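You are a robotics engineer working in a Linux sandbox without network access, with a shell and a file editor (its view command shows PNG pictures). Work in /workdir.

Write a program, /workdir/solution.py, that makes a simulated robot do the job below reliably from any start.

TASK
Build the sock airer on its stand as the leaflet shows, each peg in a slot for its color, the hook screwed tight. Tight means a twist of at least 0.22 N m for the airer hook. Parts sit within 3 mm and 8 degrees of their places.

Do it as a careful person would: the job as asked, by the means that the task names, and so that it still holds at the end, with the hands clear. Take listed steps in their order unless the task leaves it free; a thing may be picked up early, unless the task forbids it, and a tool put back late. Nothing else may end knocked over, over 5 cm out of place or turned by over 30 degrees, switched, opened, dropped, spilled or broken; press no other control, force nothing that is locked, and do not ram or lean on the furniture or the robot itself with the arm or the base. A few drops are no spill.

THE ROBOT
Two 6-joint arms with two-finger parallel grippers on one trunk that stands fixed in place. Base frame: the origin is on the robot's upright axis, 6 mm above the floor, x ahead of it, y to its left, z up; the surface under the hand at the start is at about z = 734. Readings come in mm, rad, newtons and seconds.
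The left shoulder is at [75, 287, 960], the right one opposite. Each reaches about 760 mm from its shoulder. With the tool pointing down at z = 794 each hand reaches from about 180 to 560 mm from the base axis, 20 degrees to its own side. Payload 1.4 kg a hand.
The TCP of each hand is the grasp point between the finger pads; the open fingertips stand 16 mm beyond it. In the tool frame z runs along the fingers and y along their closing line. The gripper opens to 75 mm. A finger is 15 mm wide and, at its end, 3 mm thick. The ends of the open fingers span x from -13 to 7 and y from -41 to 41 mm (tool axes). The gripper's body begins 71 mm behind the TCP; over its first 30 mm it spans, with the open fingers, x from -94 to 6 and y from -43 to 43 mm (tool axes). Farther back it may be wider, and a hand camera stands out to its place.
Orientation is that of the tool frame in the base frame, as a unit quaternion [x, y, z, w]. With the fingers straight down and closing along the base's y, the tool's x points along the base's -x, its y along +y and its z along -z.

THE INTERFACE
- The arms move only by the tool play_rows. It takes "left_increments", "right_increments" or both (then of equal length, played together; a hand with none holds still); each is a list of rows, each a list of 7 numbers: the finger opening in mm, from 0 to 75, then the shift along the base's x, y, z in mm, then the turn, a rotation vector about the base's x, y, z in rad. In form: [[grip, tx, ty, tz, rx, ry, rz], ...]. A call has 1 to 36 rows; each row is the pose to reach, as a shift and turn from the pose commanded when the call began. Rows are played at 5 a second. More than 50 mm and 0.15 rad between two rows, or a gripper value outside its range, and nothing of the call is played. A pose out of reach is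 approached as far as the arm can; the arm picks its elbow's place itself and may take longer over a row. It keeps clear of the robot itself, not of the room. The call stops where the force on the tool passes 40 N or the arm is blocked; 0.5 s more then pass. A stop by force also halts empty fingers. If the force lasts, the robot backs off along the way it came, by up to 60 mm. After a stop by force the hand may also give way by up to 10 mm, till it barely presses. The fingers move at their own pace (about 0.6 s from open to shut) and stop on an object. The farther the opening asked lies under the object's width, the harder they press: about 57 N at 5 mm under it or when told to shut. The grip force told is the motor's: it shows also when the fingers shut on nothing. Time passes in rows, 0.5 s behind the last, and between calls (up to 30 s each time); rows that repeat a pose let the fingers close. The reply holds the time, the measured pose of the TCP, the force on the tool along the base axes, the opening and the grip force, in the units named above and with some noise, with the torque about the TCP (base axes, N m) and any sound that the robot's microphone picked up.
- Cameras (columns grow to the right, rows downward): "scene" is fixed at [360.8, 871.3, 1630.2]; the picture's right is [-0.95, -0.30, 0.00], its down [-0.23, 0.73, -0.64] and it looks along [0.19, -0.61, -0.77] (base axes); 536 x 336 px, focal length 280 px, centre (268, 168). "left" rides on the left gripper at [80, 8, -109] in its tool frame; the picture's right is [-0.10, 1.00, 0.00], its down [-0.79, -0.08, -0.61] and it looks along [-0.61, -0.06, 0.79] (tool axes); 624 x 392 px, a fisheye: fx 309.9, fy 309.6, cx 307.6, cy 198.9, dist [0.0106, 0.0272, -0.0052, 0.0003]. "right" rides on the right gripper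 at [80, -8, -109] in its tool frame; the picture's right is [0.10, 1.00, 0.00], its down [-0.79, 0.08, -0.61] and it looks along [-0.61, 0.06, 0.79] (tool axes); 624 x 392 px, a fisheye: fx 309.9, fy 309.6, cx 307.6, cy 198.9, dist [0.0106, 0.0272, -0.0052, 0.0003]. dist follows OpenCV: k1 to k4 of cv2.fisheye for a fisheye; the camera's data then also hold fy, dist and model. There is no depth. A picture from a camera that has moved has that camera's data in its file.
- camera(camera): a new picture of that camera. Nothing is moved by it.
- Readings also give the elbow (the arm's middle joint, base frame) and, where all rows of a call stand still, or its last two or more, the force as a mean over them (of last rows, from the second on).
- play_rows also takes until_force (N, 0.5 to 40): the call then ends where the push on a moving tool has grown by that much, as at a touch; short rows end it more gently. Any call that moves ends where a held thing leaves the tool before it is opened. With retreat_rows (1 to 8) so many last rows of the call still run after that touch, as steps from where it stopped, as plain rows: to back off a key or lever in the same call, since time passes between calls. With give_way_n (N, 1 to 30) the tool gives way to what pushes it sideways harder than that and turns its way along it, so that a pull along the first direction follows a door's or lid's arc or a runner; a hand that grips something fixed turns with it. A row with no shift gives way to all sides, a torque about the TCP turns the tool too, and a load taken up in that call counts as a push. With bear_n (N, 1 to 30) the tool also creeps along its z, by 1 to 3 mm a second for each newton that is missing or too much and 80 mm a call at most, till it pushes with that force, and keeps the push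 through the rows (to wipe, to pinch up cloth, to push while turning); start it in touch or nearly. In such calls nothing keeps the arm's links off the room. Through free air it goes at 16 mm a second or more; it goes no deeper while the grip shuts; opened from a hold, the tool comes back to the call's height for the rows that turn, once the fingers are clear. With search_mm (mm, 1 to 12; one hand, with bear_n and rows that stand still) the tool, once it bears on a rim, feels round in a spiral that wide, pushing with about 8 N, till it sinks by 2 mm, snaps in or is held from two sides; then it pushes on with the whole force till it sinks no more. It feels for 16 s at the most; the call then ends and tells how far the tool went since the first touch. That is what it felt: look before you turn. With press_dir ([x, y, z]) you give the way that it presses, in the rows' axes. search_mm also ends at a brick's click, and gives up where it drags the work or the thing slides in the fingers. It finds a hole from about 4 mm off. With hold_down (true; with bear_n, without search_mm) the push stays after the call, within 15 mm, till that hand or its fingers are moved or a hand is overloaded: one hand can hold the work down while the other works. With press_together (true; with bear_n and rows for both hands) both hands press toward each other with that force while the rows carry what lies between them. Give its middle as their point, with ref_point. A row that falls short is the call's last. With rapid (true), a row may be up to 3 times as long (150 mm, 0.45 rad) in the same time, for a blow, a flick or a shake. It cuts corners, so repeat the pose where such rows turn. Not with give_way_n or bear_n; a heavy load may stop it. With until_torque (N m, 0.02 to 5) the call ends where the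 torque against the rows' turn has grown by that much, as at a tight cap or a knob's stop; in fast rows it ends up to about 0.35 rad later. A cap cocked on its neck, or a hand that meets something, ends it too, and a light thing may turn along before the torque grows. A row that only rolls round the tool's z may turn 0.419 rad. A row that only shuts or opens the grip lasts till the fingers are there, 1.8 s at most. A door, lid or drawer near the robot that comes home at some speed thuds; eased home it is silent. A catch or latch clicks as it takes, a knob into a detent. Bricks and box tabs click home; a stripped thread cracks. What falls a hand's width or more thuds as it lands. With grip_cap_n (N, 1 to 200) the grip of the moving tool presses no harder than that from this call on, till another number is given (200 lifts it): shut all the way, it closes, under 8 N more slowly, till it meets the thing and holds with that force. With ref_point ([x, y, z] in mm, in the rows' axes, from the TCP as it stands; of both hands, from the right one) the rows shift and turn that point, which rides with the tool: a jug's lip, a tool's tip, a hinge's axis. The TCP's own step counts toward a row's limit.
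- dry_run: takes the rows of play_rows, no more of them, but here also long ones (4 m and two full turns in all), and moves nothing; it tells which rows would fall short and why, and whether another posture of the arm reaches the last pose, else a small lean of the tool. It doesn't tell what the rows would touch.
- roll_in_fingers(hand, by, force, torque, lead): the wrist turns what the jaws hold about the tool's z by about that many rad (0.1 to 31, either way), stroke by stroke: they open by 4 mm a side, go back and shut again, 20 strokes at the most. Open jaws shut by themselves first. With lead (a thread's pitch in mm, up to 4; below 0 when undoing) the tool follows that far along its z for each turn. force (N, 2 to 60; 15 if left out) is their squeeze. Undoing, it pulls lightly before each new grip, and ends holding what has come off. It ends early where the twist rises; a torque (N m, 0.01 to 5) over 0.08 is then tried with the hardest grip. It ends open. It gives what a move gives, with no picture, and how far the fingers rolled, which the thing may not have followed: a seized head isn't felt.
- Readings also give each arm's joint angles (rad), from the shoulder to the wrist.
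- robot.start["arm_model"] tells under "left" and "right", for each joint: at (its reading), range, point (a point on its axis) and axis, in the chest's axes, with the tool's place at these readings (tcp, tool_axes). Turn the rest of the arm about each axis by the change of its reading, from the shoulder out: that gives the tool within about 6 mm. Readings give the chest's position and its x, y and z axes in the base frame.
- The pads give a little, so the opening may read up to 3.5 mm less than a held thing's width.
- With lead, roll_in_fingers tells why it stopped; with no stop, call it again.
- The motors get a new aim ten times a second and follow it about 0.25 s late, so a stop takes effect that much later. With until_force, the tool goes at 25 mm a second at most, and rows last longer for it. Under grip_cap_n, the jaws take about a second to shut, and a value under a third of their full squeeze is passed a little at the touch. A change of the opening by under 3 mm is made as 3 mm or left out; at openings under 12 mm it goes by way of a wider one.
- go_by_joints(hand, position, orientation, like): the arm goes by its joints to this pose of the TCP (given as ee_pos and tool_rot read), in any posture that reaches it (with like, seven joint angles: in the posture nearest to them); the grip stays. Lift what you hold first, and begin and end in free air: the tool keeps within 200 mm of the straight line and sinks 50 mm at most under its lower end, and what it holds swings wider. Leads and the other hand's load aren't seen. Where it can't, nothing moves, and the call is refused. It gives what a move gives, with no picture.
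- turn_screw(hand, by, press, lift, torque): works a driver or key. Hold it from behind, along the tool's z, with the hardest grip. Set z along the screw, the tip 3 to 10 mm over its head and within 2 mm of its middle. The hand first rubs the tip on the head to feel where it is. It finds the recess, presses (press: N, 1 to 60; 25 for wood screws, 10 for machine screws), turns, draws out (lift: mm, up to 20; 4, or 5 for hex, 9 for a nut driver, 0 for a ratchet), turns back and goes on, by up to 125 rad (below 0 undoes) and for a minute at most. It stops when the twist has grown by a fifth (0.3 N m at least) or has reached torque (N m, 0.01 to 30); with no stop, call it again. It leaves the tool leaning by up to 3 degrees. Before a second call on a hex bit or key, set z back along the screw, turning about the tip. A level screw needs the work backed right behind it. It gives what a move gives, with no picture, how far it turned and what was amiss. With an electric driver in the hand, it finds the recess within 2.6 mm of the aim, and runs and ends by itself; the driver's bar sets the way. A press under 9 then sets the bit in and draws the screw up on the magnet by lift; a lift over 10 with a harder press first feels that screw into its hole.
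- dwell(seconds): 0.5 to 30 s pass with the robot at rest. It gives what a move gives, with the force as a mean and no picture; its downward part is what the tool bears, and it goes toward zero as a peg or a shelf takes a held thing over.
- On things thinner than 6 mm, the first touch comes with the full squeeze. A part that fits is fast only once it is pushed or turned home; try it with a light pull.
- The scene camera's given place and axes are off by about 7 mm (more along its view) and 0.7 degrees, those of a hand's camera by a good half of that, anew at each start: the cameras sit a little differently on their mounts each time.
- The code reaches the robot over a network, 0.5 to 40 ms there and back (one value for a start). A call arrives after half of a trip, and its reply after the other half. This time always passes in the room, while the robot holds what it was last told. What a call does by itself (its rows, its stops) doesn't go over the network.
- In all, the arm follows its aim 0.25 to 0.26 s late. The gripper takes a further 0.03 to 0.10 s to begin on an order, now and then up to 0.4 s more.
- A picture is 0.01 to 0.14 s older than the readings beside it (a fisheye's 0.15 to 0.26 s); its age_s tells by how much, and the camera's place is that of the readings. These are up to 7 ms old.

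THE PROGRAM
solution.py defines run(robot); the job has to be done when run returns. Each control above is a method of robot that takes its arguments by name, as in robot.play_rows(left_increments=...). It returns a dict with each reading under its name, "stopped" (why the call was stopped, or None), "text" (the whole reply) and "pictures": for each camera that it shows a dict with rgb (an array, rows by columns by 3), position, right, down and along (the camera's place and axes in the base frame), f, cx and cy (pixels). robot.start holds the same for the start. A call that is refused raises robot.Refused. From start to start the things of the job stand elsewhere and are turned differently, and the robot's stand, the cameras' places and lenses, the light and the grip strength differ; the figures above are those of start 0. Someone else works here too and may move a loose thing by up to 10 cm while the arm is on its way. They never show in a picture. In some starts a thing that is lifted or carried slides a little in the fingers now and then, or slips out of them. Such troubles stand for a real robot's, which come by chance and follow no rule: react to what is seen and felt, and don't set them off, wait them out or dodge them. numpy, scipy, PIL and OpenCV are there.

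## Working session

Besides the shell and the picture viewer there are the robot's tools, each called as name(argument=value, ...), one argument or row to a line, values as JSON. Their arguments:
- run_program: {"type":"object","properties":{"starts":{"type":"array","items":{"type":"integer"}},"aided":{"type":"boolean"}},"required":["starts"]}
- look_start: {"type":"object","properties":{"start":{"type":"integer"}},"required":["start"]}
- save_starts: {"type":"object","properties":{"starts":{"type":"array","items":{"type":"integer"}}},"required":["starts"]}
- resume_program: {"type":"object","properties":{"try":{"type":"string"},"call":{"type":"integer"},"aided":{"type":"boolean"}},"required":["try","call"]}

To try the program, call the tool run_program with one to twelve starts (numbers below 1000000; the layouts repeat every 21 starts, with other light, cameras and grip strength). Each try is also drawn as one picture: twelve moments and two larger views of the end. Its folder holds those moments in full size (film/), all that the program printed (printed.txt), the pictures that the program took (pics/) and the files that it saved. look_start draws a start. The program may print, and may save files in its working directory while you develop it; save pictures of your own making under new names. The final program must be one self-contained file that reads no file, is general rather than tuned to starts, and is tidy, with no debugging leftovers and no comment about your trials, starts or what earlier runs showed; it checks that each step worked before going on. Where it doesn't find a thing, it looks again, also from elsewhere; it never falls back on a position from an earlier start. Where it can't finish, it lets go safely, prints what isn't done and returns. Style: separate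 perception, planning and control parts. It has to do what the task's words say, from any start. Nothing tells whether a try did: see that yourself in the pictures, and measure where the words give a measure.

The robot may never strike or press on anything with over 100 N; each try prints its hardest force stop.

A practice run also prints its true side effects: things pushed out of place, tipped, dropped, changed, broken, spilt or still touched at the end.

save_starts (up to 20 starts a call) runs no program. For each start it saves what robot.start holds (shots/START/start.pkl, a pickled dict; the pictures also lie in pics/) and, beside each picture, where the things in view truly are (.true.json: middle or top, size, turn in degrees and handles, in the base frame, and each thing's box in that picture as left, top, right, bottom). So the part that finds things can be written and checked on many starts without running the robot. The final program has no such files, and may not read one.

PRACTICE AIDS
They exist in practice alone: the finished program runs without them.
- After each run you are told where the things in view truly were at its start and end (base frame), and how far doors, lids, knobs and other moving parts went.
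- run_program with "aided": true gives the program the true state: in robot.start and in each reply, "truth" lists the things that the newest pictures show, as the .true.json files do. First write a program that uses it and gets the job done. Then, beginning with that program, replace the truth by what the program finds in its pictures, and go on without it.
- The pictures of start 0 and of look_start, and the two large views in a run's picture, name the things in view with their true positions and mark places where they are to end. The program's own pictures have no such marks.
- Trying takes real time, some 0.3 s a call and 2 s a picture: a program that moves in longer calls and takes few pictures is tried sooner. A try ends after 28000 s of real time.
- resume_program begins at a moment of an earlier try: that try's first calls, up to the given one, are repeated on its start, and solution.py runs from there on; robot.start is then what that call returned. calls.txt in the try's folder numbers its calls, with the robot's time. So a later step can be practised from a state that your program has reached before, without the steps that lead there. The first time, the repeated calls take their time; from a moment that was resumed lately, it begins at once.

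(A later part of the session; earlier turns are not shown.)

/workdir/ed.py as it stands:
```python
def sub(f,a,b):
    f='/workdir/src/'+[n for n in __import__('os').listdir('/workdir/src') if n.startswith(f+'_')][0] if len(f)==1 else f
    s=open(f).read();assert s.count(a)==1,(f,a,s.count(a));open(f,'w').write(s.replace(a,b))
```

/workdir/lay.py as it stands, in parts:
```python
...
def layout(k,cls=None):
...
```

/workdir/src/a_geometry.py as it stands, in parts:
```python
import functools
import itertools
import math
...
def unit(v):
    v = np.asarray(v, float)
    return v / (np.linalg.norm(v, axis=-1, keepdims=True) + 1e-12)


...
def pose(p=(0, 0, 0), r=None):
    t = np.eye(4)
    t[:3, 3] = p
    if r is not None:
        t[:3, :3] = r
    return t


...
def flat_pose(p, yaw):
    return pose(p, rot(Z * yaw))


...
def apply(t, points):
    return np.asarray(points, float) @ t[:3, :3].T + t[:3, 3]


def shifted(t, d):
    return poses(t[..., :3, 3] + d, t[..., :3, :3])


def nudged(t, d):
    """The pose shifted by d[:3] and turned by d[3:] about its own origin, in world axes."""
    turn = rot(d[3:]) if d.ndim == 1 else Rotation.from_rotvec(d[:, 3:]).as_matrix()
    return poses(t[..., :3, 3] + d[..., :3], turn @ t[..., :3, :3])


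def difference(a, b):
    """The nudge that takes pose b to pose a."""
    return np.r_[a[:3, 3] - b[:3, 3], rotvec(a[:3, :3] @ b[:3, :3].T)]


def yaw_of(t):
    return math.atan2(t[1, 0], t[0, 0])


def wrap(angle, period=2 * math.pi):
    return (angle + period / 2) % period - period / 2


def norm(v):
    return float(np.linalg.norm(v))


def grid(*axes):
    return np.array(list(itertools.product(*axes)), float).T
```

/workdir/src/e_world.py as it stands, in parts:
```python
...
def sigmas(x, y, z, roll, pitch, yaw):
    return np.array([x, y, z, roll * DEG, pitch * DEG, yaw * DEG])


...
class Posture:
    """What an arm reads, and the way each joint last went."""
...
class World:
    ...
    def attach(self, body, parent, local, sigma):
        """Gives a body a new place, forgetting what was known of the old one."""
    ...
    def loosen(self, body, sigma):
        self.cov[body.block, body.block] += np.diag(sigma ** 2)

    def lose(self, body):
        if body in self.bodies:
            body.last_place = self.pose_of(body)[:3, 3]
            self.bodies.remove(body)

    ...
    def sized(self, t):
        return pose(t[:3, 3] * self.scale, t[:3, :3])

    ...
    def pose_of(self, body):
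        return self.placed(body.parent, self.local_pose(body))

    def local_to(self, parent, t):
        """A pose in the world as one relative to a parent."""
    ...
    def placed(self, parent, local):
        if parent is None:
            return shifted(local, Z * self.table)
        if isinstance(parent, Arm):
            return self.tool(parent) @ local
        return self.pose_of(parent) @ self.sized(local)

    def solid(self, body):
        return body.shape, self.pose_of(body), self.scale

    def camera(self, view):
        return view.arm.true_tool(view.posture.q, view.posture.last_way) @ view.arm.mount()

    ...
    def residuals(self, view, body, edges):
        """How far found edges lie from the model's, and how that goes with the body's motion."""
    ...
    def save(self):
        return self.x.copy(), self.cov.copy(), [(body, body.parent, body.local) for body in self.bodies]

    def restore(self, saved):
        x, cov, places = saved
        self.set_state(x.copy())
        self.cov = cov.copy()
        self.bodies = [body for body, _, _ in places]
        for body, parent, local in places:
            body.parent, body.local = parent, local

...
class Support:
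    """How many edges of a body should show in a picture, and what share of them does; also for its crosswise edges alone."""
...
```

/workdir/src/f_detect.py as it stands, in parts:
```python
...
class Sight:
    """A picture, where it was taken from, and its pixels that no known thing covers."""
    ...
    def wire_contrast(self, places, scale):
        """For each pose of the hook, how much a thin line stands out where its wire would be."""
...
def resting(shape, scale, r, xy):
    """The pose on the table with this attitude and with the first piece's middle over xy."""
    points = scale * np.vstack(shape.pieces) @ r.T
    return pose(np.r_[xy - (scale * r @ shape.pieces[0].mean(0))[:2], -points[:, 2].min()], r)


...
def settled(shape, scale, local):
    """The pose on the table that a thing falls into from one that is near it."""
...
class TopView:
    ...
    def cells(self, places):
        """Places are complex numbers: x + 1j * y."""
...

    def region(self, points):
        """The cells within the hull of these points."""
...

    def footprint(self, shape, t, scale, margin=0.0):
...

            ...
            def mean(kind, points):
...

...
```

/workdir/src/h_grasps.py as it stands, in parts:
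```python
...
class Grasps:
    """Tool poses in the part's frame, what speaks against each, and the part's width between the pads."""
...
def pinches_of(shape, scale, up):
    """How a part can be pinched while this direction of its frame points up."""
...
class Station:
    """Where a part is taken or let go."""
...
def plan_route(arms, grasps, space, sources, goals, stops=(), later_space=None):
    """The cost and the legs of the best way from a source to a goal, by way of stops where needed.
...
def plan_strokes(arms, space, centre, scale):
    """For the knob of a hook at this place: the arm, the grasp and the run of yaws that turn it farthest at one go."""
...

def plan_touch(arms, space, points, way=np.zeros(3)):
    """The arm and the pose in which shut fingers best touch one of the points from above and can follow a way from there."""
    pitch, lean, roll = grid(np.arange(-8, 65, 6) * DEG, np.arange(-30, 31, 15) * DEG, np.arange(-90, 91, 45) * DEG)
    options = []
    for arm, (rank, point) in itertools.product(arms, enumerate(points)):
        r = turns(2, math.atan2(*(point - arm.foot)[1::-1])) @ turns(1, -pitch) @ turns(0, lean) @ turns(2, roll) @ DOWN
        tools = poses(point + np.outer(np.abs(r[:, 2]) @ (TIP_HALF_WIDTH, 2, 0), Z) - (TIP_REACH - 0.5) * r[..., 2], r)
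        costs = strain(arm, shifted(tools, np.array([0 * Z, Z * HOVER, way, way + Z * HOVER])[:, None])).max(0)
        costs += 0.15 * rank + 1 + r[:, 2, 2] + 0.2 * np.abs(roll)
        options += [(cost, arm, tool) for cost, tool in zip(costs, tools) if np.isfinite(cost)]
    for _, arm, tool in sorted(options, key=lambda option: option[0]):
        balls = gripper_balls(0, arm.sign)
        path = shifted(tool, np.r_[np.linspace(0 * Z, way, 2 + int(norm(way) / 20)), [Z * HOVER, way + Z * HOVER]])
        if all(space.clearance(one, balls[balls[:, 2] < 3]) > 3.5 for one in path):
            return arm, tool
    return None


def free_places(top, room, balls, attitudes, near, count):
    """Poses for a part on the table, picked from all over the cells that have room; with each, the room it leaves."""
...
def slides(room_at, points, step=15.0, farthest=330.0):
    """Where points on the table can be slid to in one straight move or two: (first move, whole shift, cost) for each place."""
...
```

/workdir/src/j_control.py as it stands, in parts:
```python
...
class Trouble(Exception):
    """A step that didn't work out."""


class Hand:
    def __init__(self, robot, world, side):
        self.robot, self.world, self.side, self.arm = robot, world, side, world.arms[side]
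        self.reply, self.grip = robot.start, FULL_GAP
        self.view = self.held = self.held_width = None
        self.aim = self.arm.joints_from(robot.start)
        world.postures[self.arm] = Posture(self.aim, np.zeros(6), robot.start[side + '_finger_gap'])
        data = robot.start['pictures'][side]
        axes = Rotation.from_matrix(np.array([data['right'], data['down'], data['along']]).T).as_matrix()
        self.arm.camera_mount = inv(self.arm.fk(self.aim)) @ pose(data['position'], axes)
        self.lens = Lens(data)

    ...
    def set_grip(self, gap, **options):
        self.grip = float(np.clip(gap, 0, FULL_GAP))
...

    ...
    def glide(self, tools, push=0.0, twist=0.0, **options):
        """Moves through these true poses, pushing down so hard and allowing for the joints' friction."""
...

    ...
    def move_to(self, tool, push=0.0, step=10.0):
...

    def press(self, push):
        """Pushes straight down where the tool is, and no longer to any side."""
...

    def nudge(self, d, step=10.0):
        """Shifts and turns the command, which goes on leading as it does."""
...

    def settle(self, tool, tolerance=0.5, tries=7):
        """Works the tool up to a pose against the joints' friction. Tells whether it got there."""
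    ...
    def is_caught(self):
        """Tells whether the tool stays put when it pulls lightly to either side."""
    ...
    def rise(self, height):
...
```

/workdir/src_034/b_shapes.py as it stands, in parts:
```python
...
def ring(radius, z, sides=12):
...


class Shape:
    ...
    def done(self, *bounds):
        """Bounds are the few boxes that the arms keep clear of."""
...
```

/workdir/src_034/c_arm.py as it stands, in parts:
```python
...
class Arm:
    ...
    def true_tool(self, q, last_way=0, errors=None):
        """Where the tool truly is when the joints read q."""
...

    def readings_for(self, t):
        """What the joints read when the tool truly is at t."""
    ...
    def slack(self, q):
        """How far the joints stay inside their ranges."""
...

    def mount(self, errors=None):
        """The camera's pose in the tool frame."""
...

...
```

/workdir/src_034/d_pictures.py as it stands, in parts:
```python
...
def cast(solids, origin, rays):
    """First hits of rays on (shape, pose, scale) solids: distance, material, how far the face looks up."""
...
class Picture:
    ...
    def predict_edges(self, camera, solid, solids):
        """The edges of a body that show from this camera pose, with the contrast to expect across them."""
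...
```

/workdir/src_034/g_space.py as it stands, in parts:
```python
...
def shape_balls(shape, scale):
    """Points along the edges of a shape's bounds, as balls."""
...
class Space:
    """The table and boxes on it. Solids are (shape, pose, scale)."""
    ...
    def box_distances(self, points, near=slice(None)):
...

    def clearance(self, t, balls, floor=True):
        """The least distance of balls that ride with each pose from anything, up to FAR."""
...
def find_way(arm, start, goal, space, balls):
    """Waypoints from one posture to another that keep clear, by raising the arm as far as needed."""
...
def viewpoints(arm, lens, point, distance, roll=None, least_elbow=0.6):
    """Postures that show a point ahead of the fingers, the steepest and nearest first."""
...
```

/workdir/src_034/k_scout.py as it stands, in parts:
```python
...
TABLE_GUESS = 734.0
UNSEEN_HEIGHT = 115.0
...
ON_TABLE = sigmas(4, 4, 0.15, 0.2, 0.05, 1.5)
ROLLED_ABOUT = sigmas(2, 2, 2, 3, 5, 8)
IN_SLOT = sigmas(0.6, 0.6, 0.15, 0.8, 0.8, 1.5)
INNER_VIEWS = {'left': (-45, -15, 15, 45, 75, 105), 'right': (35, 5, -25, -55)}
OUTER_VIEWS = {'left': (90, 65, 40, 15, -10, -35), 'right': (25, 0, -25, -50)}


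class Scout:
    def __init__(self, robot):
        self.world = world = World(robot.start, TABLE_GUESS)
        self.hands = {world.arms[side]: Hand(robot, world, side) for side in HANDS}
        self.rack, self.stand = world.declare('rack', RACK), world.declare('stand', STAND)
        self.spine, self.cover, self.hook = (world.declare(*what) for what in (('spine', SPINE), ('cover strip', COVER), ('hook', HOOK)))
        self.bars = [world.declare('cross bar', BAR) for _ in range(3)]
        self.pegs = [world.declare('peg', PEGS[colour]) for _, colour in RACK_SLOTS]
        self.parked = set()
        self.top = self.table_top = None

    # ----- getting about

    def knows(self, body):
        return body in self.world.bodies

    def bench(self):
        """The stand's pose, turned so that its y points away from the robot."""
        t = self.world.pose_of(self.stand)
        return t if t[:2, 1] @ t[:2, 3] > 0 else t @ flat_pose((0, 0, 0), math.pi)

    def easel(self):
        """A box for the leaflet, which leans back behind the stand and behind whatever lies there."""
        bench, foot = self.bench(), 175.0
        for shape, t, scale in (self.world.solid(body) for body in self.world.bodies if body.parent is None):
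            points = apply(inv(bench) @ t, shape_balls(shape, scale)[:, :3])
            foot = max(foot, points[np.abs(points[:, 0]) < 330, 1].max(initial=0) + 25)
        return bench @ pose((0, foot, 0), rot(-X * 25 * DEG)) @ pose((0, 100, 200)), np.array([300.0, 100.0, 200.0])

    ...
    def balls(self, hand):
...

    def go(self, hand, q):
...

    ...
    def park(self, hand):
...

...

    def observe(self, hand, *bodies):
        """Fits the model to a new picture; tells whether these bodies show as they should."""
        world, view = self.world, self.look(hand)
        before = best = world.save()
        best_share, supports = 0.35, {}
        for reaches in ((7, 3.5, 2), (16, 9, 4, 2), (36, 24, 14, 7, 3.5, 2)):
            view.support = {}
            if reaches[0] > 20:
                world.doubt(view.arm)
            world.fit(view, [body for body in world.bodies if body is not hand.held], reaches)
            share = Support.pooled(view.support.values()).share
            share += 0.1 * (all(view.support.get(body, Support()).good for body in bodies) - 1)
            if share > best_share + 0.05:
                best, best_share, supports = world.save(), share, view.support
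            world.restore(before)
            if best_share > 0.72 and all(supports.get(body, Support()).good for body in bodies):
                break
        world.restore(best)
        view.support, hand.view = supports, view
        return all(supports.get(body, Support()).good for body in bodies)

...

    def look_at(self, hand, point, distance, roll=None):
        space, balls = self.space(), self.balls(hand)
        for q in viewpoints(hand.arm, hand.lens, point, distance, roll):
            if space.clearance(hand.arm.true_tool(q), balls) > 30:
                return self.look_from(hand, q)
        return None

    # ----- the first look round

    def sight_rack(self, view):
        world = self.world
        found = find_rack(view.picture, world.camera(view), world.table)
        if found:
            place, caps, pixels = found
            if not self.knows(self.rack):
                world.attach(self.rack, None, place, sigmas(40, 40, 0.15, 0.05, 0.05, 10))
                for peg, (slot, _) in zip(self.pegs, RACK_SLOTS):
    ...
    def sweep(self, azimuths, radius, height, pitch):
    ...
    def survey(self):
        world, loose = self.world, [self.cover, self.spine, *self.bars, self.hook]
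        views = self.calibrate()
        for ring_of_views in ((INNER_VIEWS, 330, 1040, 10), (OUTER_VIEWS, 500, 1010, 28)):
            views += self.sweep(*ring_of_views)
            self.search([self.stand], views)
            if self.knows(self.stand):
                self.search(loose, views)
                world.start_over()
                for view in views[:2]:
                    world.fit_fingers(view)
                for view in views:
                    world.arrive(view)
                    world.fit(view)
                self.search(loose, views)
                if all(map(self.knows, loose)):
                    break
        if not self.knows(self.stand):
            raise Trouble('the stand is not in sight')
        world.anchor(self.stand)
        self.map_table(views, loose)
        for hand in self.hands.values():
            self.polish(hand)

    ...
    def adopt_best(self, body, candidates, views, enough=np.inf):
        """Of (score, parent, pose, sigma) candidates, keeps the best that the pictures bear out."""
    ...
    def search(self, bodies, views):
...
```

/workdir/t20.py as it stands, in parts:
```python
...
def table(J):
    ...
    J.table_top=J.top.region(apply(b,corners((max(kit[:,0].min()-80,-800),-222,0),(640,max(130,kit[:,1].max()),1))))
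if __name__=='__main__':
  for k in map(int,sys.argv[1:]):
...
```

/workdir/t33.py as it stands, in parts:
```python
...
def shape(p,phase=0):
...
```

```bash
cd /workdir && cat > src/l_worker.py <<'EOF'
# =============================================================================
# The worker: takes, puts, slides and turns one part, looking before and after each step.
# =============================================================================

SLIP = sigmas(2, 0.3, 2, 0.7, 2.5, 0.7)
SEATED = sigmas(0.5, 0.5, 1.0, 1.0, 1.0, 1.5)
PROUD = sigmas(2, 1.5, 3, 4, 6, 4)
ON_STUD = sigmas(0.2, 0.2, 0.8, 0.4, 0.4, 0.5)
SQUEEZE, SLIP_PIXELS = 8.0, 1.0
SEAT_TOLERANCE = 2.5
TIGHT_TWIST = 0.45


class Worker(Scout):
    def looseness(self, body):
        """How a body may have shifted since it was last touched."""
        if isinstance(body.parent, Arm):
            return np.sqrt(np.kron(np.eye(2), body.local[:3, :3] ** 2) @ SLIP ** 2)
        return body.sigma / 4

    def expect(self, hand, body, share=None):
        """Looks whether a body still lies where it was."""
        self.world.loosen(body, self.looseness(body))
        if not self.observe(hand, body) and not (share and hand.view.support.get(body, Support(share=1)).share > share):
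            self.world.lose(body)
            raise Trouble(f'the {body.name} is not where it was')

    def check_grip(self, hand):
        """Looks how the part sits in the fingers now; tells whether it shows there."""
        world, body = self.world, hand.held
        self.observe(hand)
        view, before = hand.view, world.save()
        edges = view.picture.predict_edges(world.camera(view), world.solid(body), [world.solid(body)])
        slips = [pose((x, 0, z), rot(Y * pitch * DEG)) for x, z, pitch in grid((0, -6, 6, -13, 13), (0, 6, -6), (0, -9, 9, -20, 20)).T]
        places = [(0, hand.arm, slip @ body.local, self.looseness(body)) for slip in slips]
        found = self.adopt_best(body, places[:1], [view]) or self.adopt_best(body, places[1:], [view])
        moved = np.abs(world.residuals(view, body, edges)[0]).max(initial=0)
        note('    grip', found, '%.1f px' % moved, difference(body.local, places[0][2]) / np.r_[1, 1, 1, DEG, DEG, DEG])
        if moved < SLIP_PIXELS:
            world.restore(before)
        return found

    def take(self, hand, leg):
        world, source = self.world, leg.source
        body = source.body

        def target(height=0.0):
            return shifted(world.pose_of(body) @ leg.grasp, Z * height)

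        hand.grip = min(FULL_GAP, leg.width + source.play)
        self.go(hand, hand.arm.readings_for(target(HOVER + 8)))
        self.expect(hand, body)
        hand.move_to(target(14))
        hand.settle(target(14), 1.5, 3)
        hand.nudge(difference(target(1), hand.tool), 7)
        self.expect(hand, body, 0.3)
        if not hand.settle(target(), 1.0):
            raise Trouble(f'the fingers did not get round the {body.name}')
        hand.set_grip(leg.width - SQUEEZE)
        if abs(hand.gap - leg.width + 1) > 4:
            hand.set_grip(leg.width + source.play)
            raise Trouble(f'the {body.name} is not between the fingers')
        off = difference(inv(hand.tool) @ target(), np.eye(4)) * (1, 0, 1, 0, 1, 0)
        world.attach(body, hand.arm, nudged(np.eye(4), off) @ inv(leg.grasp), np.zeros(6))
        hand.held, hand.held_width = body, hand.gap
        hand.rise(source.lift)
        self.check_grip(hand)

    def look_past(self, hand, tool):
        """Looks from both sides of a pose, where the held part hides less of what lies under it."""
        for side in (1, -1):
            q = hand.arm.readings_for(shifted(tool, side * 50 * tool[:3, 1] + 10 * Z))
            if hand.arm.slack(q) > 0.03 and self.space().clearance(hand.arm.true_tool(q), self.balls(hand)) > 12:
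                self.go(hand, q)
                self.check_grip(hand)

    def put(self, hand, goal):
        world, body = self.world, hand.held
        is_peg = body in self.pegs
        push, tolerance = (4.0, 4.5) if is_peg else (6.0, SEAT_TOLERANCE) if goal.parent else (3.0, 5.0)

        def target(height=0.0):
            return shifted(world.placed(goal.parent, goal.local), Z * height) @ inv(body.local)

        def lower(extra=0.0):
            return hand.lower(target(), apply(body.local, Z * body.shape.low[2] * world.scale), goal.depth, push + extra)

        for attempt in range(4):
            if goal.parent and (attempt or body.shape in (SPINE, COVER)):
                self.look_past(hand, target(goal.lift))
            self.go(hand, hand.arm.readings_for(target(goal.lift)))
            self.check_grip(hand)
            hand.move_to(target(goal.depth + 10))
            if goal.parent:
                self.check_grip(hand)
            left, before = lower(), np.inf
            while goal.parent and (left > tolerance or goal.turn) and left < before - 4:
                note('blocked %.1f' % left)
                self.check_grip(hand)
                hand.rub(target(), push / 2 + 0.5, 3.0 if is_peg or goal.turn else 5.0)
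                hand.press(3.0)
                left, before = lower(2.0), left
            if goal.turn:
                self.turn_knob(hand, goal.turn, 4.0)
            hand.press(1.5)
            self.check_grip(hand)
            off = difference(world.pose_of(body), world.placed(goal.parent, goal.local))
            note('left %.1f' % left, 'off', off / np.r_[1, 1, 1, DEG, DEG, DEG])
            left = hand.tool[2, 3] - target()[2, 3]
            if hand.is_caught() if goal.turn else left < max(tolerance, is_peg * (goal.depth - 20)):
                return
            hand.rise(goal.lift - left)
        raise Trouble(f'the {body.name} does not go into its place')

    def let_go(self, hand, goal):
        world, body = self.world, hand.held
        local, hand.held = world.local_to(goal.parent, world.pose_of(body)), None
        if goal.turn:
            world.attach(body, goal.parent, flat_pose(goal.local[:3, 3], yaw_of(local)), ON_STUD)
        elif goal.parent:
            world.attach(body, goal.parent, goal.rest, SEATED)
        else:
            world.attach(body, None, settled(body.shape, world.scale, local), ON_TABLE if body in self.strips else ROLLED_ABOUT)
        hand.set_grip(hand.held_width + goal.play)
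        hand.rise(HOVER + 8)
        self.confirm(hand, body)

    def confirm(self, hand, body):
        """Looks whether a part that was let go lies where it should; a peg may stand proud of its slot."""
        world, point = self.world, self.world.pose_of(body)[:3, 3]
        places = [(0, body.parent, body.local, body.sigma)]
        if body in self.pegs and body.parent:
            places = self.places_in(body.parent, self.slot_of(body))
        self.observe(hand, without=body)
        world.lose(body)
        if not (self.adopt_best(body, places, [hand.view], 0.8) or self.adopt_best(body, places, self.look_around(point, 2), 0.8)):
            raise Trouble(f'the {body.name} did not stay where it was put')
        note('seat', difference(body.local, places[0][2]) / np.r_[1, 1, 1, DEG, DEG, DEG])

    def touch(self, body, points, way=np.zeros(3)):
        """Sets shut fingers on one of a body's points, from where they can follow a way. Returns the hand, if one can."""
        plan = plan_touch(list(self.hands), self.space(), points, way)
        if not plan:
            return None
        hand, local = self.hands[plan[0]], inv(self.world.pose_of(body)) @ plan[1]
        hand.grip = 0.0
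        self.go(hand, hand.arm.readings_for(shifted(plan[1], Z * HOVER)))
        self.expect(hand, body, 0.45)
        hand.lower(self.world.pose_of(body) @ local, Z * TIP_REACH, 0, 4.0)
        return hand

    def drag(self, body, way):
        """Slides a part over the table under the fingertips; tells whether a hand could get at it."""
        world = self.world
        hand = self.touch(body, top_points(*world.solid(body)), way)
        if hand:
            start = hand.tool
            hand.move_to(shifted(start, way + 8 * unit(way)), 4.0)
            hand.press(2.0)
            moved = shifted(body.local, (hand.tool - start)[:3, 3] * (1, 1, 0))
            world.attach(body, None, moved, np.maximum(body.sigma, sigmas(5, 5, 0, 0, 0, 4)))
            hand.rise(HOVER + 8)
            self.confirm(hand, body)
        return bool(hand)

    def press_home(self, peg):
        hand = self.touch(peg, [apply(self.world.pose_of(peg), Z * CAP[2] * self.world.scale)])
        if hand:
            home = shifted(hand.tool, -Z * self.pride(peg))
            hand.rub(hand.tool, 3.0, 2.0)
            hand.lower(home, Z * TIP_REACH, PEG_REACH, 5.0)
            hand.rise(HOVER + 8)
            self.confirm(hand, peg)

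    # ----- the hook on its stud

    def arc(self, tool, angle, step):
        """Poses of a tool that goes clockwise round the stud."""
        axis = pose(apply(self.world.pose_of(self.spine), Z * STUD_TOP))
        return [axis @ flat_pose((0, 0, 0), -a) @ inv(axis) @ tool for a in np.linspace(0, angle, 2 + int(abs(angle) / step))[1:]]

    def turn_knob(self, hand, angle, push):
        """Turns the held knob clockwise until it resists; returns the angle that is left."""
        start = hand.tool
        hand.glide(self.arc(start, angle, 0.04), push, until_torque=0.2)
        return wrap(angle + yaw_of(hand.tool @ inv(start)) - 2) + 2

    def withstands(self, hand, twist):
        """Twists the held knob so hard, again and again; tells whether it stops giving way."""
        hand.glide([hand.tool], 1.0, -twist)
        for _ in range(4):
            start = hand.tool
            hand.glide([start], 1.0, -twist)
            note('   gave %.2f' % (yaw_of(hand.tool @ inv(start)) / DEG), hand.twist)
            if abs(yaw_of(hand.tool @ inv(start))) < 0.4 * DEG and -hand.twist > 0.8 * twist:
                return True
        return False

    def sight_hook(self, hand):
        """Looks how far down the hook is and which way its loop faces."""
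        world, hook = self.world, self.hook
        self.observe(hand, without=hook)
        turned = [hook.local @ flat_pose((0, 0, 0), yaw * DEG) for yaw in range(-30, 31, 2)]
        contrast = Sight.of(world, hand.view, world.bodies).wire_contrast([world.placed(self.spine, t) for t in turned], world.scale)
        best = turned[np.argmax(contrast - 0.02 * np.linspace(-1, 1, len(turned)) ** 2)]
        note('   loop', np.argmax(contrast) * 2 - 30, '%.2f' % contrast.max(), 'z %.1f' % hook.local[2, 3])
        return self.adopt_best(hook, [(0, self.spine, flat_pose(Z * best[2, 3], yaw_of(best)), ON_STUD)], [hand.view])

    def stroke(self, hand, grasp, width, low, high):
        """Takes the knob at a yaw up to `high`, with the loop between the pads, and turns it to `low`. Tells whether it is tight."""
        world, hook = self.world, self.hook

        def target(yaw, height):
            return flat_pose(world.pose_of(hook)[:3, 3] + Z * height, yaw) @ grasp

        yaws = np.arange(high, low + 0.35, -0.02)
        yaw = yaws[np.argmax(np.abs(wrap(yaws - yaw_of(world.pose_of(hook)), math.pi)) < 42 * DEG)]
        hand.grip = width + HOOK_PLAY
        now = (low + high) / 2 + wrap(yaw_of(hand.tool @ inv(grasp)) - (low + high) / 2)
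        if norm(difference(hand.tool, target(now, 0))) < 12:
            hand.glide(self.arc(target(now, 4), now - yaw, 0.1))
        else:
            self.go(hand, hand.arm.readings_for(target(yaw, HOVER)))
            self.sight_hook(hand)
            hand.move_to(target(yaw, 4))
        self.sight_hook(hand)
        hand.settle(target(yaw, 1.5), 1.3, 4)
        hand.set_grip(width - SQUEEZE)
        if hand.gap < width - 5:
            hand.set_grip(width + HOOK_PLAY)
            raise Trouble('the knob is not between the fingers')
        left, tight = yaw - low, False
        for _ in range(8):
            left = self.turn_knob(hand, left, 2.0)
            tight = (hand.reply['stopped'] or -hand.twist > 0.3) and self.withstands(hand, TIGHT_TWIST)
            if tight or left < 0.25:
                break
        hand.press(0.5)
        hook.local = hook.local @ flat_pose((0, 0, 0), yaw_of(hand.tool @ inv(grasp)) - yaw)
        hand.set_grip(width + HOOK_PLAY)
        return tight
EOF
cat > src/m_builder.py <<'EOF'
# =============================================================================
# The porter: gets a part to where it is wanted, whatever happens on the way.
# =============================================================================

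BAR_SEATS = [flat_pose((x, 0, SPINE_HEIGHT), math.pi / 2) for x in (0, -NOTCH_PITCH, NOTCH_PITCH)]
SPINE_SEAT, COVER_SEAT = pose(Z * POST_TOP), pose(Z * (SPINE_HEIGHT + BAR_HEIGHT))
HOOK_SEAT = pose(Z * (SPINE_HEIGHT + BAR_HEIGHT + COVER_HEIGHT))
THREAD_LEAD_IN = 3.0
LONGEST_DRAG = 130.0


class Porter(Worker):
    def ghosts(self):
        """The airer's frame as it will stand."""
        world = self.world
        spine = world.placed(self.stand, SPINE_SEAT)
        parts = [(SPINE, np.eye(4)), (COVER, COVER_SEAT)] + [(BAR, seat) for seat in BAR_SEATS]
        return [(shape, spine @ world.sized(seat), world.scale) for shape, seat in parts]

    def under_airer(self, shape, place):
        points = apply(place, shape_balls(shape, self.world.scale)[:, :3])
        points[:, 2] = self.world.table + POST_TOP + SPINE_HEIGHT
        return Space(0, self.ghosts(), fixtures=()).box_distances(points).min() < 30

    def room_around(self, body, solids=()):
        """For each cell of the table, how far it is from the rim, from other bodies and from the hull of these solids."""
        world, top, free = self.world, self.top, self.table_top.copy()
        for other in world.bodies:
            if other is not body and (other.parent is None or other in self.pegs):
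                free &= ~top.footprint(*world.solid(other))
        if solids:
            free &= ~top.region(np.vstack([apply(t, shape_balls(shape, scale)[:, :3]) for shape, t, scale in solids]))
        return cv2.distanceTransform(free.astype(np.uint8), cv2.DIST_L2, 5) * top.CELL

    # ----- stations

    def source(self, body):
        place = self.world.pose_of(body)
        upright = place[2, 2] > UPRIGHT
        depth = PEG_REACH * self.world.scale if upright and body in self.pegs else np.clip(body.local[2, 3] - 20, 0, 35)
        return Station(body.parent, body.local, place, depth, play=HOOK_PLAY if upright and body is self.hook else JAW_PLAY, body=body)

    def seats(self, parent, local, depth, yaws=(0, math.pi)):
        turned = [local @ flat_pose((0, 0, 0), yaw) for yaw in yaws]
        return [Station(parent, one, self.world.placed(parent, one), depth * self.world.scale, rest=one) for one in turned]

    def slot_seats(self, parent, slot):
        """A peg may be let go before it is right down, and then a little askew; it drops the rest of the way."""
        seats = []
        for height, skew_angle in [(0, 0), (10, 0), *itertools.product((22, 34, 45), (0, -6, 6))]:
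            for seat in self.seats(parent, slot, PEG_REACH - height):
                seat.local = seat.rest @ flat_pose(Z * height, skew_angle * DEG)
                seat.place, seat.cost = self.world.placed(parent, seat.local), height / 15 + abs(skew_angle) / 10
                seats.append(seat)
        return seats

    def spare_slots(self):
        return [seat for parent, slot, _ in self.slots() if not self.peg_in(parent, slot) for seat in self.seats(parent, slot, PEG_REACH)]

    def stud_seats(self, parent, spine):
        """The hook is started on the stud with as long a turn as can be."""
        seats = []
        for turn in (175, 135, 100, 70):
            for seat in self.seats(parent, spine @ pose(Z * (STUD_TOP - THREAD_LEAD_IN)), THREAD_LEAD_IN, np.arange(0, 360, 15) * DEG):
                seat.turn, seat.cost, seat.play = turn * DEG, (175 - turn) / 50, HOOK_PLAY
                seats.append(seat)
        return seats

    def stops(self, body, attitudes, count=200):
        """Free places on the table, away from where the airer stands."""
        world = self.world
        attitudes = [resting(body.shape, world.scale, r, np.zeros(2)) for r in attitudes]
        found = free_places(self.top, self.room_around(body, self.ghosts()), shape_balls(body.shape, world.scale), attitudes,
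                            world.pose_of(body)[:3, 3], count)
        play = HOOK_PLAY if body is self.hook and attitudes[0][2, 2] > UPRIGHT else JAW_PLAY
        return [Station(None, local, world.placed(None, local), cost=0.03 * max(0, 45 - left), play=play) for local, left in found]

    def standing_stops(self, up):
        """Places near the arm that will screw it on where the lying hook can be stood up; it may be let go leaning a little."""
        foot = min((arm.foot for arm in self.hands), key=lambda p: norm(p - self.bench()[:3, 3]))
        stops = self.stops(self.hook, [rot(unit(np.cross(up, Z)) * lean * DEG) for lean in (0, -8, 8, -15, 15)], 500)
        for stop in stops:
            stop.cost += 25 * (1 - stop.local[2, 2]) + max(0, abs(norm((stop.place[:3, 3] - foot)[:2]) - 430) - 60) / 60
        return stops

    # ----- routes

    def plan(self, sources, goals, aside=False):
        """The legs that take one of the sources' bodies toward a goal. With `aside`, it first goes out of the airer's way."""
        world, body, arms = self.world, sources[0].body, list(self.hands)
        held = isinstance(body.parent, Arm)
        attitude = self.hands[body.parent].taken_from[:3, :3] if held else sources[0].place[:3, :3]
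        upright = attitude[2, 2] > UPRIGHT
        grasps = pinches_of(body.shape, world.scale, attitude[2])
        grasps = Grasps.of(grasps + ([(inv(body.local), 0.0, self.hands[body.parent].held_width)] if held else []))
        without = [body] if all(source.body is body for source in sources) else []
        space, later = self.space(without), self.space(without, self.ghosts()) if aside else None
        cost, legs = plan_route(arms, grasps, space, sources, goals, (), later)
        if cost > REGRASP_COST + 1 and not (held and legs):
            if body is self.hook and not upright:
                goals, later = self.standing_stops(attitude[2]), None
            if body in self.pegs and not upright:
                goals = self.spare_slots()
            if body in self.pegs and upright:
                stops = self.spare_slots()
            else:
                stops = self.stops(body, [settled(body.shape, world.scale, pose(r=attitude))[:3, :3]])
            legs = plan_route(arms, grasps, space, sources, goals, stops, later)[1] or legs
        note('route', body.name, '%.1f' % cost, [(leg.arm.side, '%.0f' % np.degrees(np.arccos(-leg.grasp[2, 2])), 'w%.0f' % leg.width, leg.grasp[:3, 3], leg.goal.place[:3, 3], leg.goal.cost) for leg in legs])
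        return legs

    def slide(self, body, goals):
        """Drags a part that no hand can take toward the nearest place where one can."""
        source, room = self.source(body), self.room_around(body)
        options = {}
        for first, shift, cost in slides(lambda points: room[self.top.cells(points[..., :2] @ (1, 1j))],
                                         apply(source.place, shape_balls(body.shape, self.world.scale)[::2, :3])):
            place = shifted(source.place, shift)
            options[Station(None, shifted(source.local, shift), place, cost=cost + 2 * self.under_airer(body.shape, place),
                            play=source.play, body=body)] = first * min(1, LONGEST_DRAG / norm(first))
        for _ in range(6):
            legs = options and self.plan(list(options), goals)
            if not legs:
                break
            way = options[legs[0].source]
            note('slide', way)
            if self.drag(body, way):
                return
            options = {station: other for station, other in options.items() if unit(other) @ unit(way) < 0.95}
        across = -unit(source.place[:3, 2 if abs(source.place[2, 2]) < UPRIGHT else 1] * (1, 1, 0))
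        if not any(self.drag(body, 35 * rot(Z * turn * DEG) @ across) for turn in (0, 180, 90, -90)):
            raise Stuck(f'no hand gets at the {body.name}')

    def advance(self, bodies, goals, aside=False):
        """Moves one of the bodies one leg toward a goal. Returns it if it has got there."""
        astray = [body for body in bodies if not self.knows(body) or isinstance(body.parent, Arm) or body.local[2, 2] < 0.99]
        bodies = sorted(astray, key=self.knows)[-1:] or bodies
        self.find(bodies[0])
        goals = goals()
        legs = self.plan([self.source(body) for body in bodies], goals, aside)
        if not legs:
            if isinstance(bodies[0].parent, Arm):
                self.set_down(self.hands[bodies[0].parent])
            else:
                self.slide(bodies[0], goals)
            return None
        hand, body, goal = self.hands[legs[0].arm], legs[0].source.body, legs[0].goal
        if not hand.held:
            hand.taken_from = legs[0].source.place
            self.take(hand, legs[0])
            held = Grasps.of([(inv(body.local), 0.0, hand.held_width)])
            if not plan_route([hand.arm], held, self.space(), [self.source(body)], [goal])[1]:
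                goal = next((leg.goal for leg in self.plan([self.source(body)], goals, aside)), goal)
        self.put(hand, goal)
        self.let_go(hand, goal)
        return body if goal in goals else None

    def set_down(self, hand):
        """Lays what a hand holds on the table, as it comes."""
        world, body = self.world, hand.held
        attitudes = [rot(Y * pitch * DEG) @ DOWN @ body.local[:3, :3] for pitch in range(-50, 21, 10)]
        stops = self.stops(body, attitudes, 400)
        for stop in stops:
            stop.cost += apply(stop.local, body.shape.bounds.mean((0, 1)))[2] / 10
        held = Grasps.of([(inv(body.local), 0.0, hand.held_width)])
        legs = plan_route([hand.arm], held, self.space(), [self.source(body)], stops)[1]
        if not legs:
            raise Stuck(f'there is no room to put the {body.name} down')
        self.put(hand, legs[0].goal)
        self.let_go(hand, legs[0].goal)

    def insist(self, step, tries=12):
        """Repeats a step until it returns something."""
        reason = 'it takes too many moves'
        for _ in range(tries):
            try:
                result = step()
                if result:
                    return result
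            except (Trouble, self.robot.Refused) as trouble:
                reason = trouble
                print(f'Trying again: {trouble}')
                self.back_off()
        raise Stuck(reason)

    def back_off(self):
        for hand in set(self.hands.values()) - self.parked:
            if self.space().clearance(hand.tool, self.balls(hand)) < 20:
                with contextlib.suppress(Trouble, self.robot.Refused):
                    hand.rise(HOVER + 8)


# =============================================================================
# The builder: the leaflet's steps.
# =============================================================================

class Builder(Porter):
    def is_ready(self, body, goals):
        """Moves a part one leg out of the airer's way; tells whether it can be fetched with the frame standing."""
        self.find(body)
        source = self.source(body)
        if source.parent is None and not self.under_airer(body.shape, source.place):
            grasps = Grasps.of(pinches_of(body.shape, self.world.scale, source.place[2, :3]))
            if plan_route(list(self.hands), grasps, self.space([body], self.ghosts()), [source], goals())[0] < REGRASP_COST + 2:
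                return True
        self.advance([body], goals, aside=True)
        return False

    def clear_site(self):
        def on_frame(seats):
            return lambda: [one for seat in seats for one in self.seats(self.stand, SPINE_SEAT @ seat, STUD_TOP - seat[2, 3])]

        waiting = [(self.hook, lambda: self.stud_seats(self.stand, SPINE_SEAT)), *((bar, on_frame(BAR_SEATS)) for bar in self.bars),
                   (self.cover, on_frame([COVER_SEAT]))]
        for body, goals in 2 * waiting:
            with contextlib.suppress(Stuck):
                self.insist(lambda: self.is_ready(body, goals), 7)
            self.empty_hands()

    def fit_spine(self):
        self.insist(lambda: self.advance([self.spine], lambda: self.seats(self.stand, SPINE_SEAT, POST_PIN_TOP - POST_TOP)))

    def fit_bars(self):
        bars = list(self.bars)
        for seat, top in zip(BAR_SEATS, (STUD_TOP, SIDE_PIN_TOP, SIDE_PIN_TOP)):
            bars.remove(self.insist(lambda: self.advance(bars, lambda: self.seats(self.spine, seat, top - SPINE_HEIGHT))))

    def fit_cover(self):
        self.insist(lambda: self.advance([self.cover], lambda: self.seats(self.spine, COVER_SEAT, STUD_TOP - COVER_SEAT[2, 3])))

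    def screw_hook(self):
        world, hook = self.world, self.hook
        if not (self.knows(hook) and hook.parent is self.spine or self.advance([hook], lambda: self.stud_seats(self.spine, np.eye(4)))):
            return False
        plan = plan_strokes(list(self.hands), self.space([hook]), world.placed(self.spine, HOOK_SEAT)[:3, 3] + 2 * Z, world.scale)
        if not plan:
            raise Stuck('no hand can turn the hook')
        note('strokes', plan[0].side, np.degrees(np.arccos(-plan[1][2, 2])), np.degrees(plan[3:]))
        hand = self.hands[plan[0]]
        try:
            tight = any(self.stroke(hand, *plan[1:]) for _ in range(25))
        finally:
            hand.rise(HOVER + 8)
            self.confirm(hand, hook)
        return tight and hook.local[2, 3] - HOOK_SEAT[2, 3] < SEAT_TOLERANCE

    def fit_hook(self):
        self.insist(self.screw_hook)

    def fill_slot(self, parent, slot, pegs):
        peg = self.peg_in(parent, slot)
        if peg not in pegs:
            peg = self.advance(pegs, lambda: self.slot_seats(parent, slot))
        if peg and self.pride(peg) > SEAT_TOLERANCE:
            self.press_home(peg)
            if self.pride(peg) > SEAT_TOLERANCE:
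                self.advance([peg], lambda: self.slot_seats(parent, slot))
                return None
        return peg

    def fit_pegs(self, colour):
        """Fills the slots of one colour from the back to the front, so that no peg stands in the way of the next."""
        def order(entry):
            x, y, _ = (inv(self.bench()) @ self.world.placed(*entry[:2]))[:3, 3]
            return 0.2 * abs(x) - y

        pegs = [peg for peg in self.pegs if peg.shape is PEGS[colour]]
        for parent, slot, _ in sorted((entry for entry in self.slots() if entry[2] == colour), key=order):
            pegs.remove(self.insist(lambda: self.fill_slot(parent, slot, pegs)))

    def empty_hands(self):
        for hand in self.hands.values():
            self.insist(lambda: not hand.held or self.set_down(hand), 4)

    def withdraw(self):
        self.empty_hands()
        for hand in self.hands.values():
            self.insist(lambda: self.park(hand) or True, 3)

    def steps(self):
        return [('looking round', self.survey), ('clearing the site', self.clear_site), ('the spine on the stand', self.fit_spine),
                ('the cross bars', self.fit_bars), ('the cover strip', self.fit_cover), ('the hook screwed tight', self.fit_hook),
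                ('the yellow pegs', lambda: self.fit_pegs(YELLOW)), ('the blue pegs', lambda: self.fit_pegs(BLUE)),
                ('the red pegs', lambda: self.fit_pegs(RED))]


def run(robot):
    builder = Builder(robot)
    steps = builder.steps()
    try:
        while steps:
            steps[0][1]()
            print(f'Done: {steps.pop(0)[0]}')
    except (Stuck, Trouble, robot.Refused) as reason:
        print(f'Not done, as {reason}: ' + ', '.join(name for name, _ in steps))
    try:
        builder.withdraw()
    except Stuck as reason:
        print(f'The hands are not clear, as {reason}')
EOF
python3 - <<'EOF'
from ed import sub
sub('a','import functools\n','import contextlib\nimport functools\n')
sub('j','''    """A step that didn't work out."""
''','''    """A step that didn't work out and can be tried again."""


class Stuck(Exception):
    """A step that can't be done."""
''')
sub('j','self.view = self.held = self.held_width = None','self.view = self.held = self.held_width = self.taken_from = None')
sub('k','''        self.world = world = World(robot.start, TABLE_GUESS)
''','''        self.robot = robot
        self.world = world = World(robot.start, TABLE_GUESS)
''')
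sub('k','''        self.parked = set()
        self.top = self.table_top = None

    # ----- getting about

    def knows(self, body):
        return body in self.world.bodies
''','''        self.strips = [self.cover, self.spine, *self.bars]
        self.parked = set()
        self.top = self.table_top = None

    # ----- what is where

    def knows(self, body):
        return body in self.world.bodies

    def slots(self):
        """Every slot that can take a peg now: its parent, its pose there, and the colour that belongs in it."""
        slots = [(self.rack, pose(slot), None) for slot, _ in RACK_SLOTS]
        for side in (-1, 1) if self.hook.parent is self.spine else ():
            slots += [(bar, pose((side * x, 0, BAR_HEIGHT)), colour) for bar in self.bars for x, colour in ((INNER_SLOT, YELLOW), (OUTER_SLOT, BLUE))]
            slots.append((self.spine, pose((side * END_SLOT, 0, SPINE_HEIGHT)), RED))
        return slots

    def peg_in(self, parent, slot):
        return next((peg for peg in filter(self.knows, self.pegs) if peg.parent is parent and norm((peg.local - slot)[:2, 3]) < 22), None)

    def slot_of(self, peg):
        return min((slot for parent, slot, _ in self.slots() if parent is peg.parent), key=lambda slot: norm((peg.local - slot)[:2, 3]))

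    def pride(self, peg):
        """How far a peg stands proud of its slot."""
        return (peg.local - self.slot_of(peg))[2, 3]

    @staticmethod
    def places_in(parent, slot):
        """Candidates for a peg in a slot, right down or standing proud."""
        return [(0, parent, slot, SEATED)] + [(-0.1, parent, shifted(slot, Z * height), PROUD) for height in range(7, 55, 7)]
''')
sub('k','''    def easel(self):''','''    # ----- getting about

    def easel(self):''')
sub('l','''SEATED = sigmas(0.5, 0.5, 1.0, 1.0, 1.0, 1.5)
PROUD = sigmas(2, 1.5, 3, 4, 6, 4)
''','')
sub('k','''INNER_VIEWS =''','''SEATED = sigmas(0.5, 0.5, 1.0, 1.0, 1.0, 1.5)
PROUD = sigmas(2, 1.5, 3, 4, 6, 4)
ANYHOW = sigmas(5, 5, 5, 12, 6, 6)
INNER_VIEWS =''')
sub('k','''    def observe(self, hand, *bodies):''','''    def observe(self, hand, *bodies, without=None):''')
sub('k','if body is not hand.held], reaches)','if body not in (hand.held, without)], reaches)')
sub('k','[self.cover, self.spine, *self.bars, self.hook]','[*self.strips, self.hook]')
sub('k','''    # ----- the first look round
''','''    def look_around(self, point, count, distance=220):
        """Views of a point from places that lie well apart."""
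        world, space, options, views = self.world, self.space(), [], []
        solids = [world.solid(body) for body in world.bodies]
        for hand in self.hands.values():
            postures = viewpoints(hand.arm, hand.lens, point, distance)
            for q in postures[::1 + len(postures) // 200]:
                tool = hand.arm.true_tool(q)
                away = apply(tool, hand.arm.mount()[:3, 3]) - point
                if space.clearance(tool, self.balls(hand)) > 35 and tool[2, 3] > world.table + UNSEEN_HEIGHT:
                    hidden = (cast(solids, point + away, unit(ring(20, 0, 5) - away))[0] < norm(away) - 30).mean()
                    options.append((norm(away) / distance + 2 * hidden, hand, q, unit(away)))
        chosen = []
        for _ in range(min(count, len(options))):
            chosen.append(min(options, key=lambda one: one[0] + 5 * sum(max(0, 0.75 - norm(one[3] - other[3])) for other in chosen)))
        for _, hand, q, _ in sorted(chosen, key=lambda one: one[1] in self.parked):
            hand.grip = hand.grip if hand.held else FULL_GAP
            self.go(hand, q)
            self.observe(hand)
            views.append(hand.view)
        return views

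    # ----- the first look round
''')
open('src/k_scout.py','a').write('''
    def find(self, body):
        """Looks for a body that has no place: first where it was last, then all over the table."""
        if self.knows(body):
            return
        views = [] if body.last_place is None else self.look_around(np.r_[body.last_place[:2], self.world.table], 3, 300)
        for ring_of_views in (None, *RINGS_OF_VIEWS):
            views += self.sweep(*ring_of_views) if ring_of_views else []
            self.search([body], views)
            if self.knows(body):
                return
        raise Stuck(f'the {body.name} is not to be found')
''')
sub('k','for ring_of_views in ((INNER_VIEWS, 330, 1040, 10), (OUTER_VIEWS, 500, 1010, 28)):','for ring_of_views in RINGS_OF_VIEWS:')
sub('k','''INNER_VIEWS = {'left': (-45, -15, 15, 45, 75, 105), 'right': (35, 5, -25, -55)}
OUTER_VIEWS = {'left': (90, 65, 40, 15, -10, -35), 'right': (25, 0, -25, -50)}
''','''RINGS_OF_VIEWS = (({'left': (-45, -15, 15, 45, 75, 105), 'right': (35, 5, -25, -55)}, 330, 1040, 10),
                  ({'left': (90, 65, 40, 15, -10, -35), 'right': (25, 0, -25, -50)}, 500, 1010, 28))
''')
sub('h','''def plan_touch(''','''def top_points(shape, t, scale):
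    """Where a fingertip can press on a part that lies about, the best place first."""
    if shape is HOOK:
        inside = [Z * KNOB_HEIGHT / 2] + [WIRE[2:].mean(0)] * int(t[2, 2] < UPRIGHT)
    elif shape in PEGS.values():
        inside = [-Z * PEG_NECK / 2, Z * CAP[2] / 2, -Z * 44]
    else:
        inside = [X * x for x in sorted(np.linspace(10 - shape.high[0], shape.high[0] - 10, 12), key=abs)]
    points = apply(t, scale * np.array(inside))
    depths = np.array([cast([(shape, t, scale)], point + 1000 * Z, unit(ring(6, -1000, 6)))[0] for point in points])
    heights = np.where(np.isfinite(depths), 1000 - depths, 0)
    return [point + Z * row.max() for point, row in zip(points, heights) if np.ptp(row) < 4 or abs(t[2, 2]) < UPRIGHT]


def plan_touch(''')
EOF
cat > t46.py <<'EOF'
"""offline dry run of the plans, with teleporting hands"""
from t20 import *
import sys,traceback
class Dry(Builder):
    def take(s,h,leg):
        b=leg.source.body;s.world.postures[h.arm]=Posture(h.arm.readings_for(shifted(leg.source.place,Z*leg.source.lift)@leg.grasp),np.zeros(6),leg.width)
        s.world.attach(b,h.arm,inv(leg.grasp),np.zeros(6));h.held,h.held_width=b,leg.width;h.grip=leg.width
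        s.out.append(h.side[0]+b.name[:2]+'%d'%(np.degrees(np.arccos(-(leg.source.place@leg.grasp)[2,2]))+.5)+('x' if b in s.pegs and leg.width>19*s.world.scale else ''))
    def put(s,h,g):
        if not find_way(h.arm,h.q,h.arm.readings_for(shifted(g.place,Z*g.lift)@inv(h.held.local)),s.space(),s.balls(h)): s.out[-1]+='NOWAY'
    def let_go(s,h,g):
        b,h.held=h.held,None
        s.out[-1]+='_' if g.parent is None else 'R' if g.parent is s.rack else 'T%d'%(g.turn/DEG) if g.turn else '^%.1f'%g.cost if g.cost else ''
        s.world.attach(b,g.parent,settled(b.shape,s.world.scale,g.local) if g.parent is None else g.local if g.turn else g.rest,SEATED)
    def drag(s,b,way):
        p=plan_touch(list(s.hands),s.space(),top_points(*s.world.solid(b)),way);s.out.append('DRAG%s(%d,%d)%s'%(b.name[:2],*way[:2],p[0].side[0] if p else 'NO'))
        if p: b.local=shifted(b.local,way)
        return bool(p)
    def stroke(s,h,g,w,lo,hi):
        s.out.append('screw %s%d/%d'%(h.side[0],np.degrees(np.arccos(-g[2,2])),(hi-lo)/DEG));s.hook.local=HOOK_SEAT@flat_pose((0,0,0),s.yaw);h.rise=lambda *a:None;return True
    def confirm(s,*a): pass
if __name__=='__main__':
  if len(sys.argv)!=2: A.note=lambda *a:None
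  for k in map(int,sys.argv[1:] or range(21)):
    J,W=layout(k,Dry);table(J);J.out=[];J.yaw=k;t=time.time()
    for name,step in J.steps()[1:]:
        try: step();J.out.append('|')
        except Stuck as e: J.out.append('STUCK %s'%e)
    print(k,'%.0fs'%(time.time()-t),*J.out,flush=True)
EOF
(timeout 550 python3 t46.py 0 1 2 3 4 5 6 7 8 9 10 > v/a.txt 2>&1 & timeout 550 python3 t46.py 11 12 13 14 15 16 17 18 19 20 > v/b.txt 2>&1; wait); cat v/a.txt v/b.txt | sed 's/pe\([0-9]\)/\1/g' | cut -c1-420
```

```text
0 109s rho36_ rco24_ | lsp16_ rsp48 | lcr32 lcr32 lcr40 | rco48 | rho36_ DRAGho(34,-2)NO DRAGho(-34,2)r DRAGho(34,-2)NO DRAGho(-34,2)NO DRAGho(2,34)NO DRAGho(-2,-34)r DRAGho(34,-2)NO DRAGho(-34,2)r DRAGho(34,-2)NO DRAGho(-34,2)NO DRAGho(2,34)NO DRAGho(-2,-34)r DRAGho(34,-2)NO DRAGho(-34,2)NO DRAGho(2,34)NO DRAGho(-2,-34)r DRAGho(34,-2)NO DRAGho(-34,2)r DRAGho(34,-2)NO DRAGho(-34,2)NO DRAGho(2,34)NO DRAGho(-2,-34)r DR
1 19s lho44_ lcr16_ rco48_ | lsp16 | lcr16 lcr16 lcr48 | rco40 | lho36T135 screw l12/191 | l24 l44 l36 r41 r50x r15 | l45^2.1 l35 r44 r31 l48 r17 | r20 r16R l24 |
2 20s rho12_ rho48_ rho20_ | lsp16 | lcr16 lcr16 lcr24 | rco48NOWAY | rho48T100 screw l12/191 | l20 l20 l32 l45 r16 l40 | l20^0.7 l36 l20 l31 r14 l46 | r21 l44 |
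3 22s lho16_ DRAGcr(10,-33)l DRAGcr(10,-33)l DRAGcr(-21,-21)l lco32_ | lsp8 | lcr16 lcr16 lcr40 | lco16 | lho48_ lho12T175 screw l12/191 | l20 l19 l20 l16^0.7 l20 l16 | l12 l20 l19 l8 l12 l17 | l13 l13 |
4 11s lho4_ | lsp16 | lcr16 lcr16 lcr16 | rco40 | lho32T100 screw l12/191 | l20 l31 l20 l43 r20 r15 l16 | l20^1.5 l20 l36 l28 r14 r52x | r24 l43 |
5 19s lho52_ lho32_ lho20_ DRAGco(-90,52)r | lsp8 | lcr16 lcr16 lcr40 | lco48NOWAY | lho12T175 screw l12/191 | l25^0.7 l31 l25 l46 r35 r16R l20 | l43^2.1 l38 l43 l21 r23 l32 | r41 r17R l16 |
6 11s lho36_ | lsp16 | lcr24 lcr32 lcr32 | rco48NOWAY | lho12T175 screw l12/191 | l23 l27 l28 l46 l42 r16R l20 | l35 l36 l38 l31 r23 l50 | r34 r18R l12 |
7 13s rho52_ DRAGco(0,-45)r | lsp0 | lcr16 lcr16 lcr16 | lco48NOWAY | lho8T175 screw l12/191 | l23 l43 l35 l55 r27 r14 l16 | l36^0.7 l28 l45 r36 r16 r58x | r48 l60 |
8 18s DRAGho(-125,-33)l lho36_ lcr16_ | lsp16 | lcr24 lcr24 lcr40 | rco48 | lho12T175 screw l12/191 | l28 l35 l29 l45 l46 r15R l20 | l38 l35 l43 l20 l37 l49 | l31x r41 |
9 10s rho20_ | lsp32 | lcr16 lcr16 lcr32 | rco40 | rho40T100 screw l12/191 | l24 r37 l35 r36 r15 l55 | l41^1.5 r43 l45 r26 r15 r48x | r21 r16R l24 |
10 17s lho52_ lcr24_ DRAGco(-45,0)r | lsp16 | lcr16 lcr16 lcr32 | rco48 | lho12T175 screw l12/191 | l24 l27 l20 l45 l39 r24 l20 | l32 l28 l37 l20 r24 l29 | r33 l43^2.1 |
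11 25s DRAGho(0,-75)r DRAGho(-125,-33)r rho12_ rcr16_ | lsp16 | lcr24 rcr24 lcr32 | rco24 | rho36T135 screw l12/191 | l32^0.7 l47 r28 r22 r16 r45x | l41^0.7 r37 l49^0.7 r15 r15 r31 | r16 r15R l32 |
Traceback (most recent call last):
  File "/workdir/src/m_builder.py", line 177, in insist
    result = step()
  File "/workdir/src/m_builder.py", line 217, in <lambda>
    self.insist(lambda: self.is_ready(body, goals), 7)
                        ~~~~~~~~~~~~~^^^^^^^^^^^^^
  File "/workdir/src/m_builder.py", line 206, in is_ready
    self.advance([body], goals, aside=True)
    ~~~~~~~~~~~~^^^^^^^^^^^^^^^^^^^^^^^^^^^
  File "/workdir/src/m_builder.py", line 145, in advance
    self.slide(bodies[0], goals)
    ~~~~~~~~~~^^^^^^^^^^^^^^^^^^
  File "/workdir/src/m_builder.py", line 132, in slide
    raise Stuck(f'no hand gets at the {body.name}')
airer.Stuck: no hand gets at the hook

During handling of the above exception, another exception occurred:

Traceback (most recent call last):
  File "/workdir/t46.py", line 27, in <module>
    try: step();J.out.append('|')
         ~~~~^^
  File "/workdir/src/m_builder.py", line 217, in clear_site
    self.insist(lambda: self.is_ready(body, goals), 7)
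    ~~~~~~~~~~~^^^^^^^^^^^^^^^^^^^^^^^^^^^^^^^^^^^^^^^
  File "/workdir/src/m_builder.py", line 180, in insist
    except (Trouble, self.robot.Refused) as trouble:
                     ^^^^^^^^^^^^^^^^^^
AttributeError: type object 'R' has no attribute 'Refused'
```

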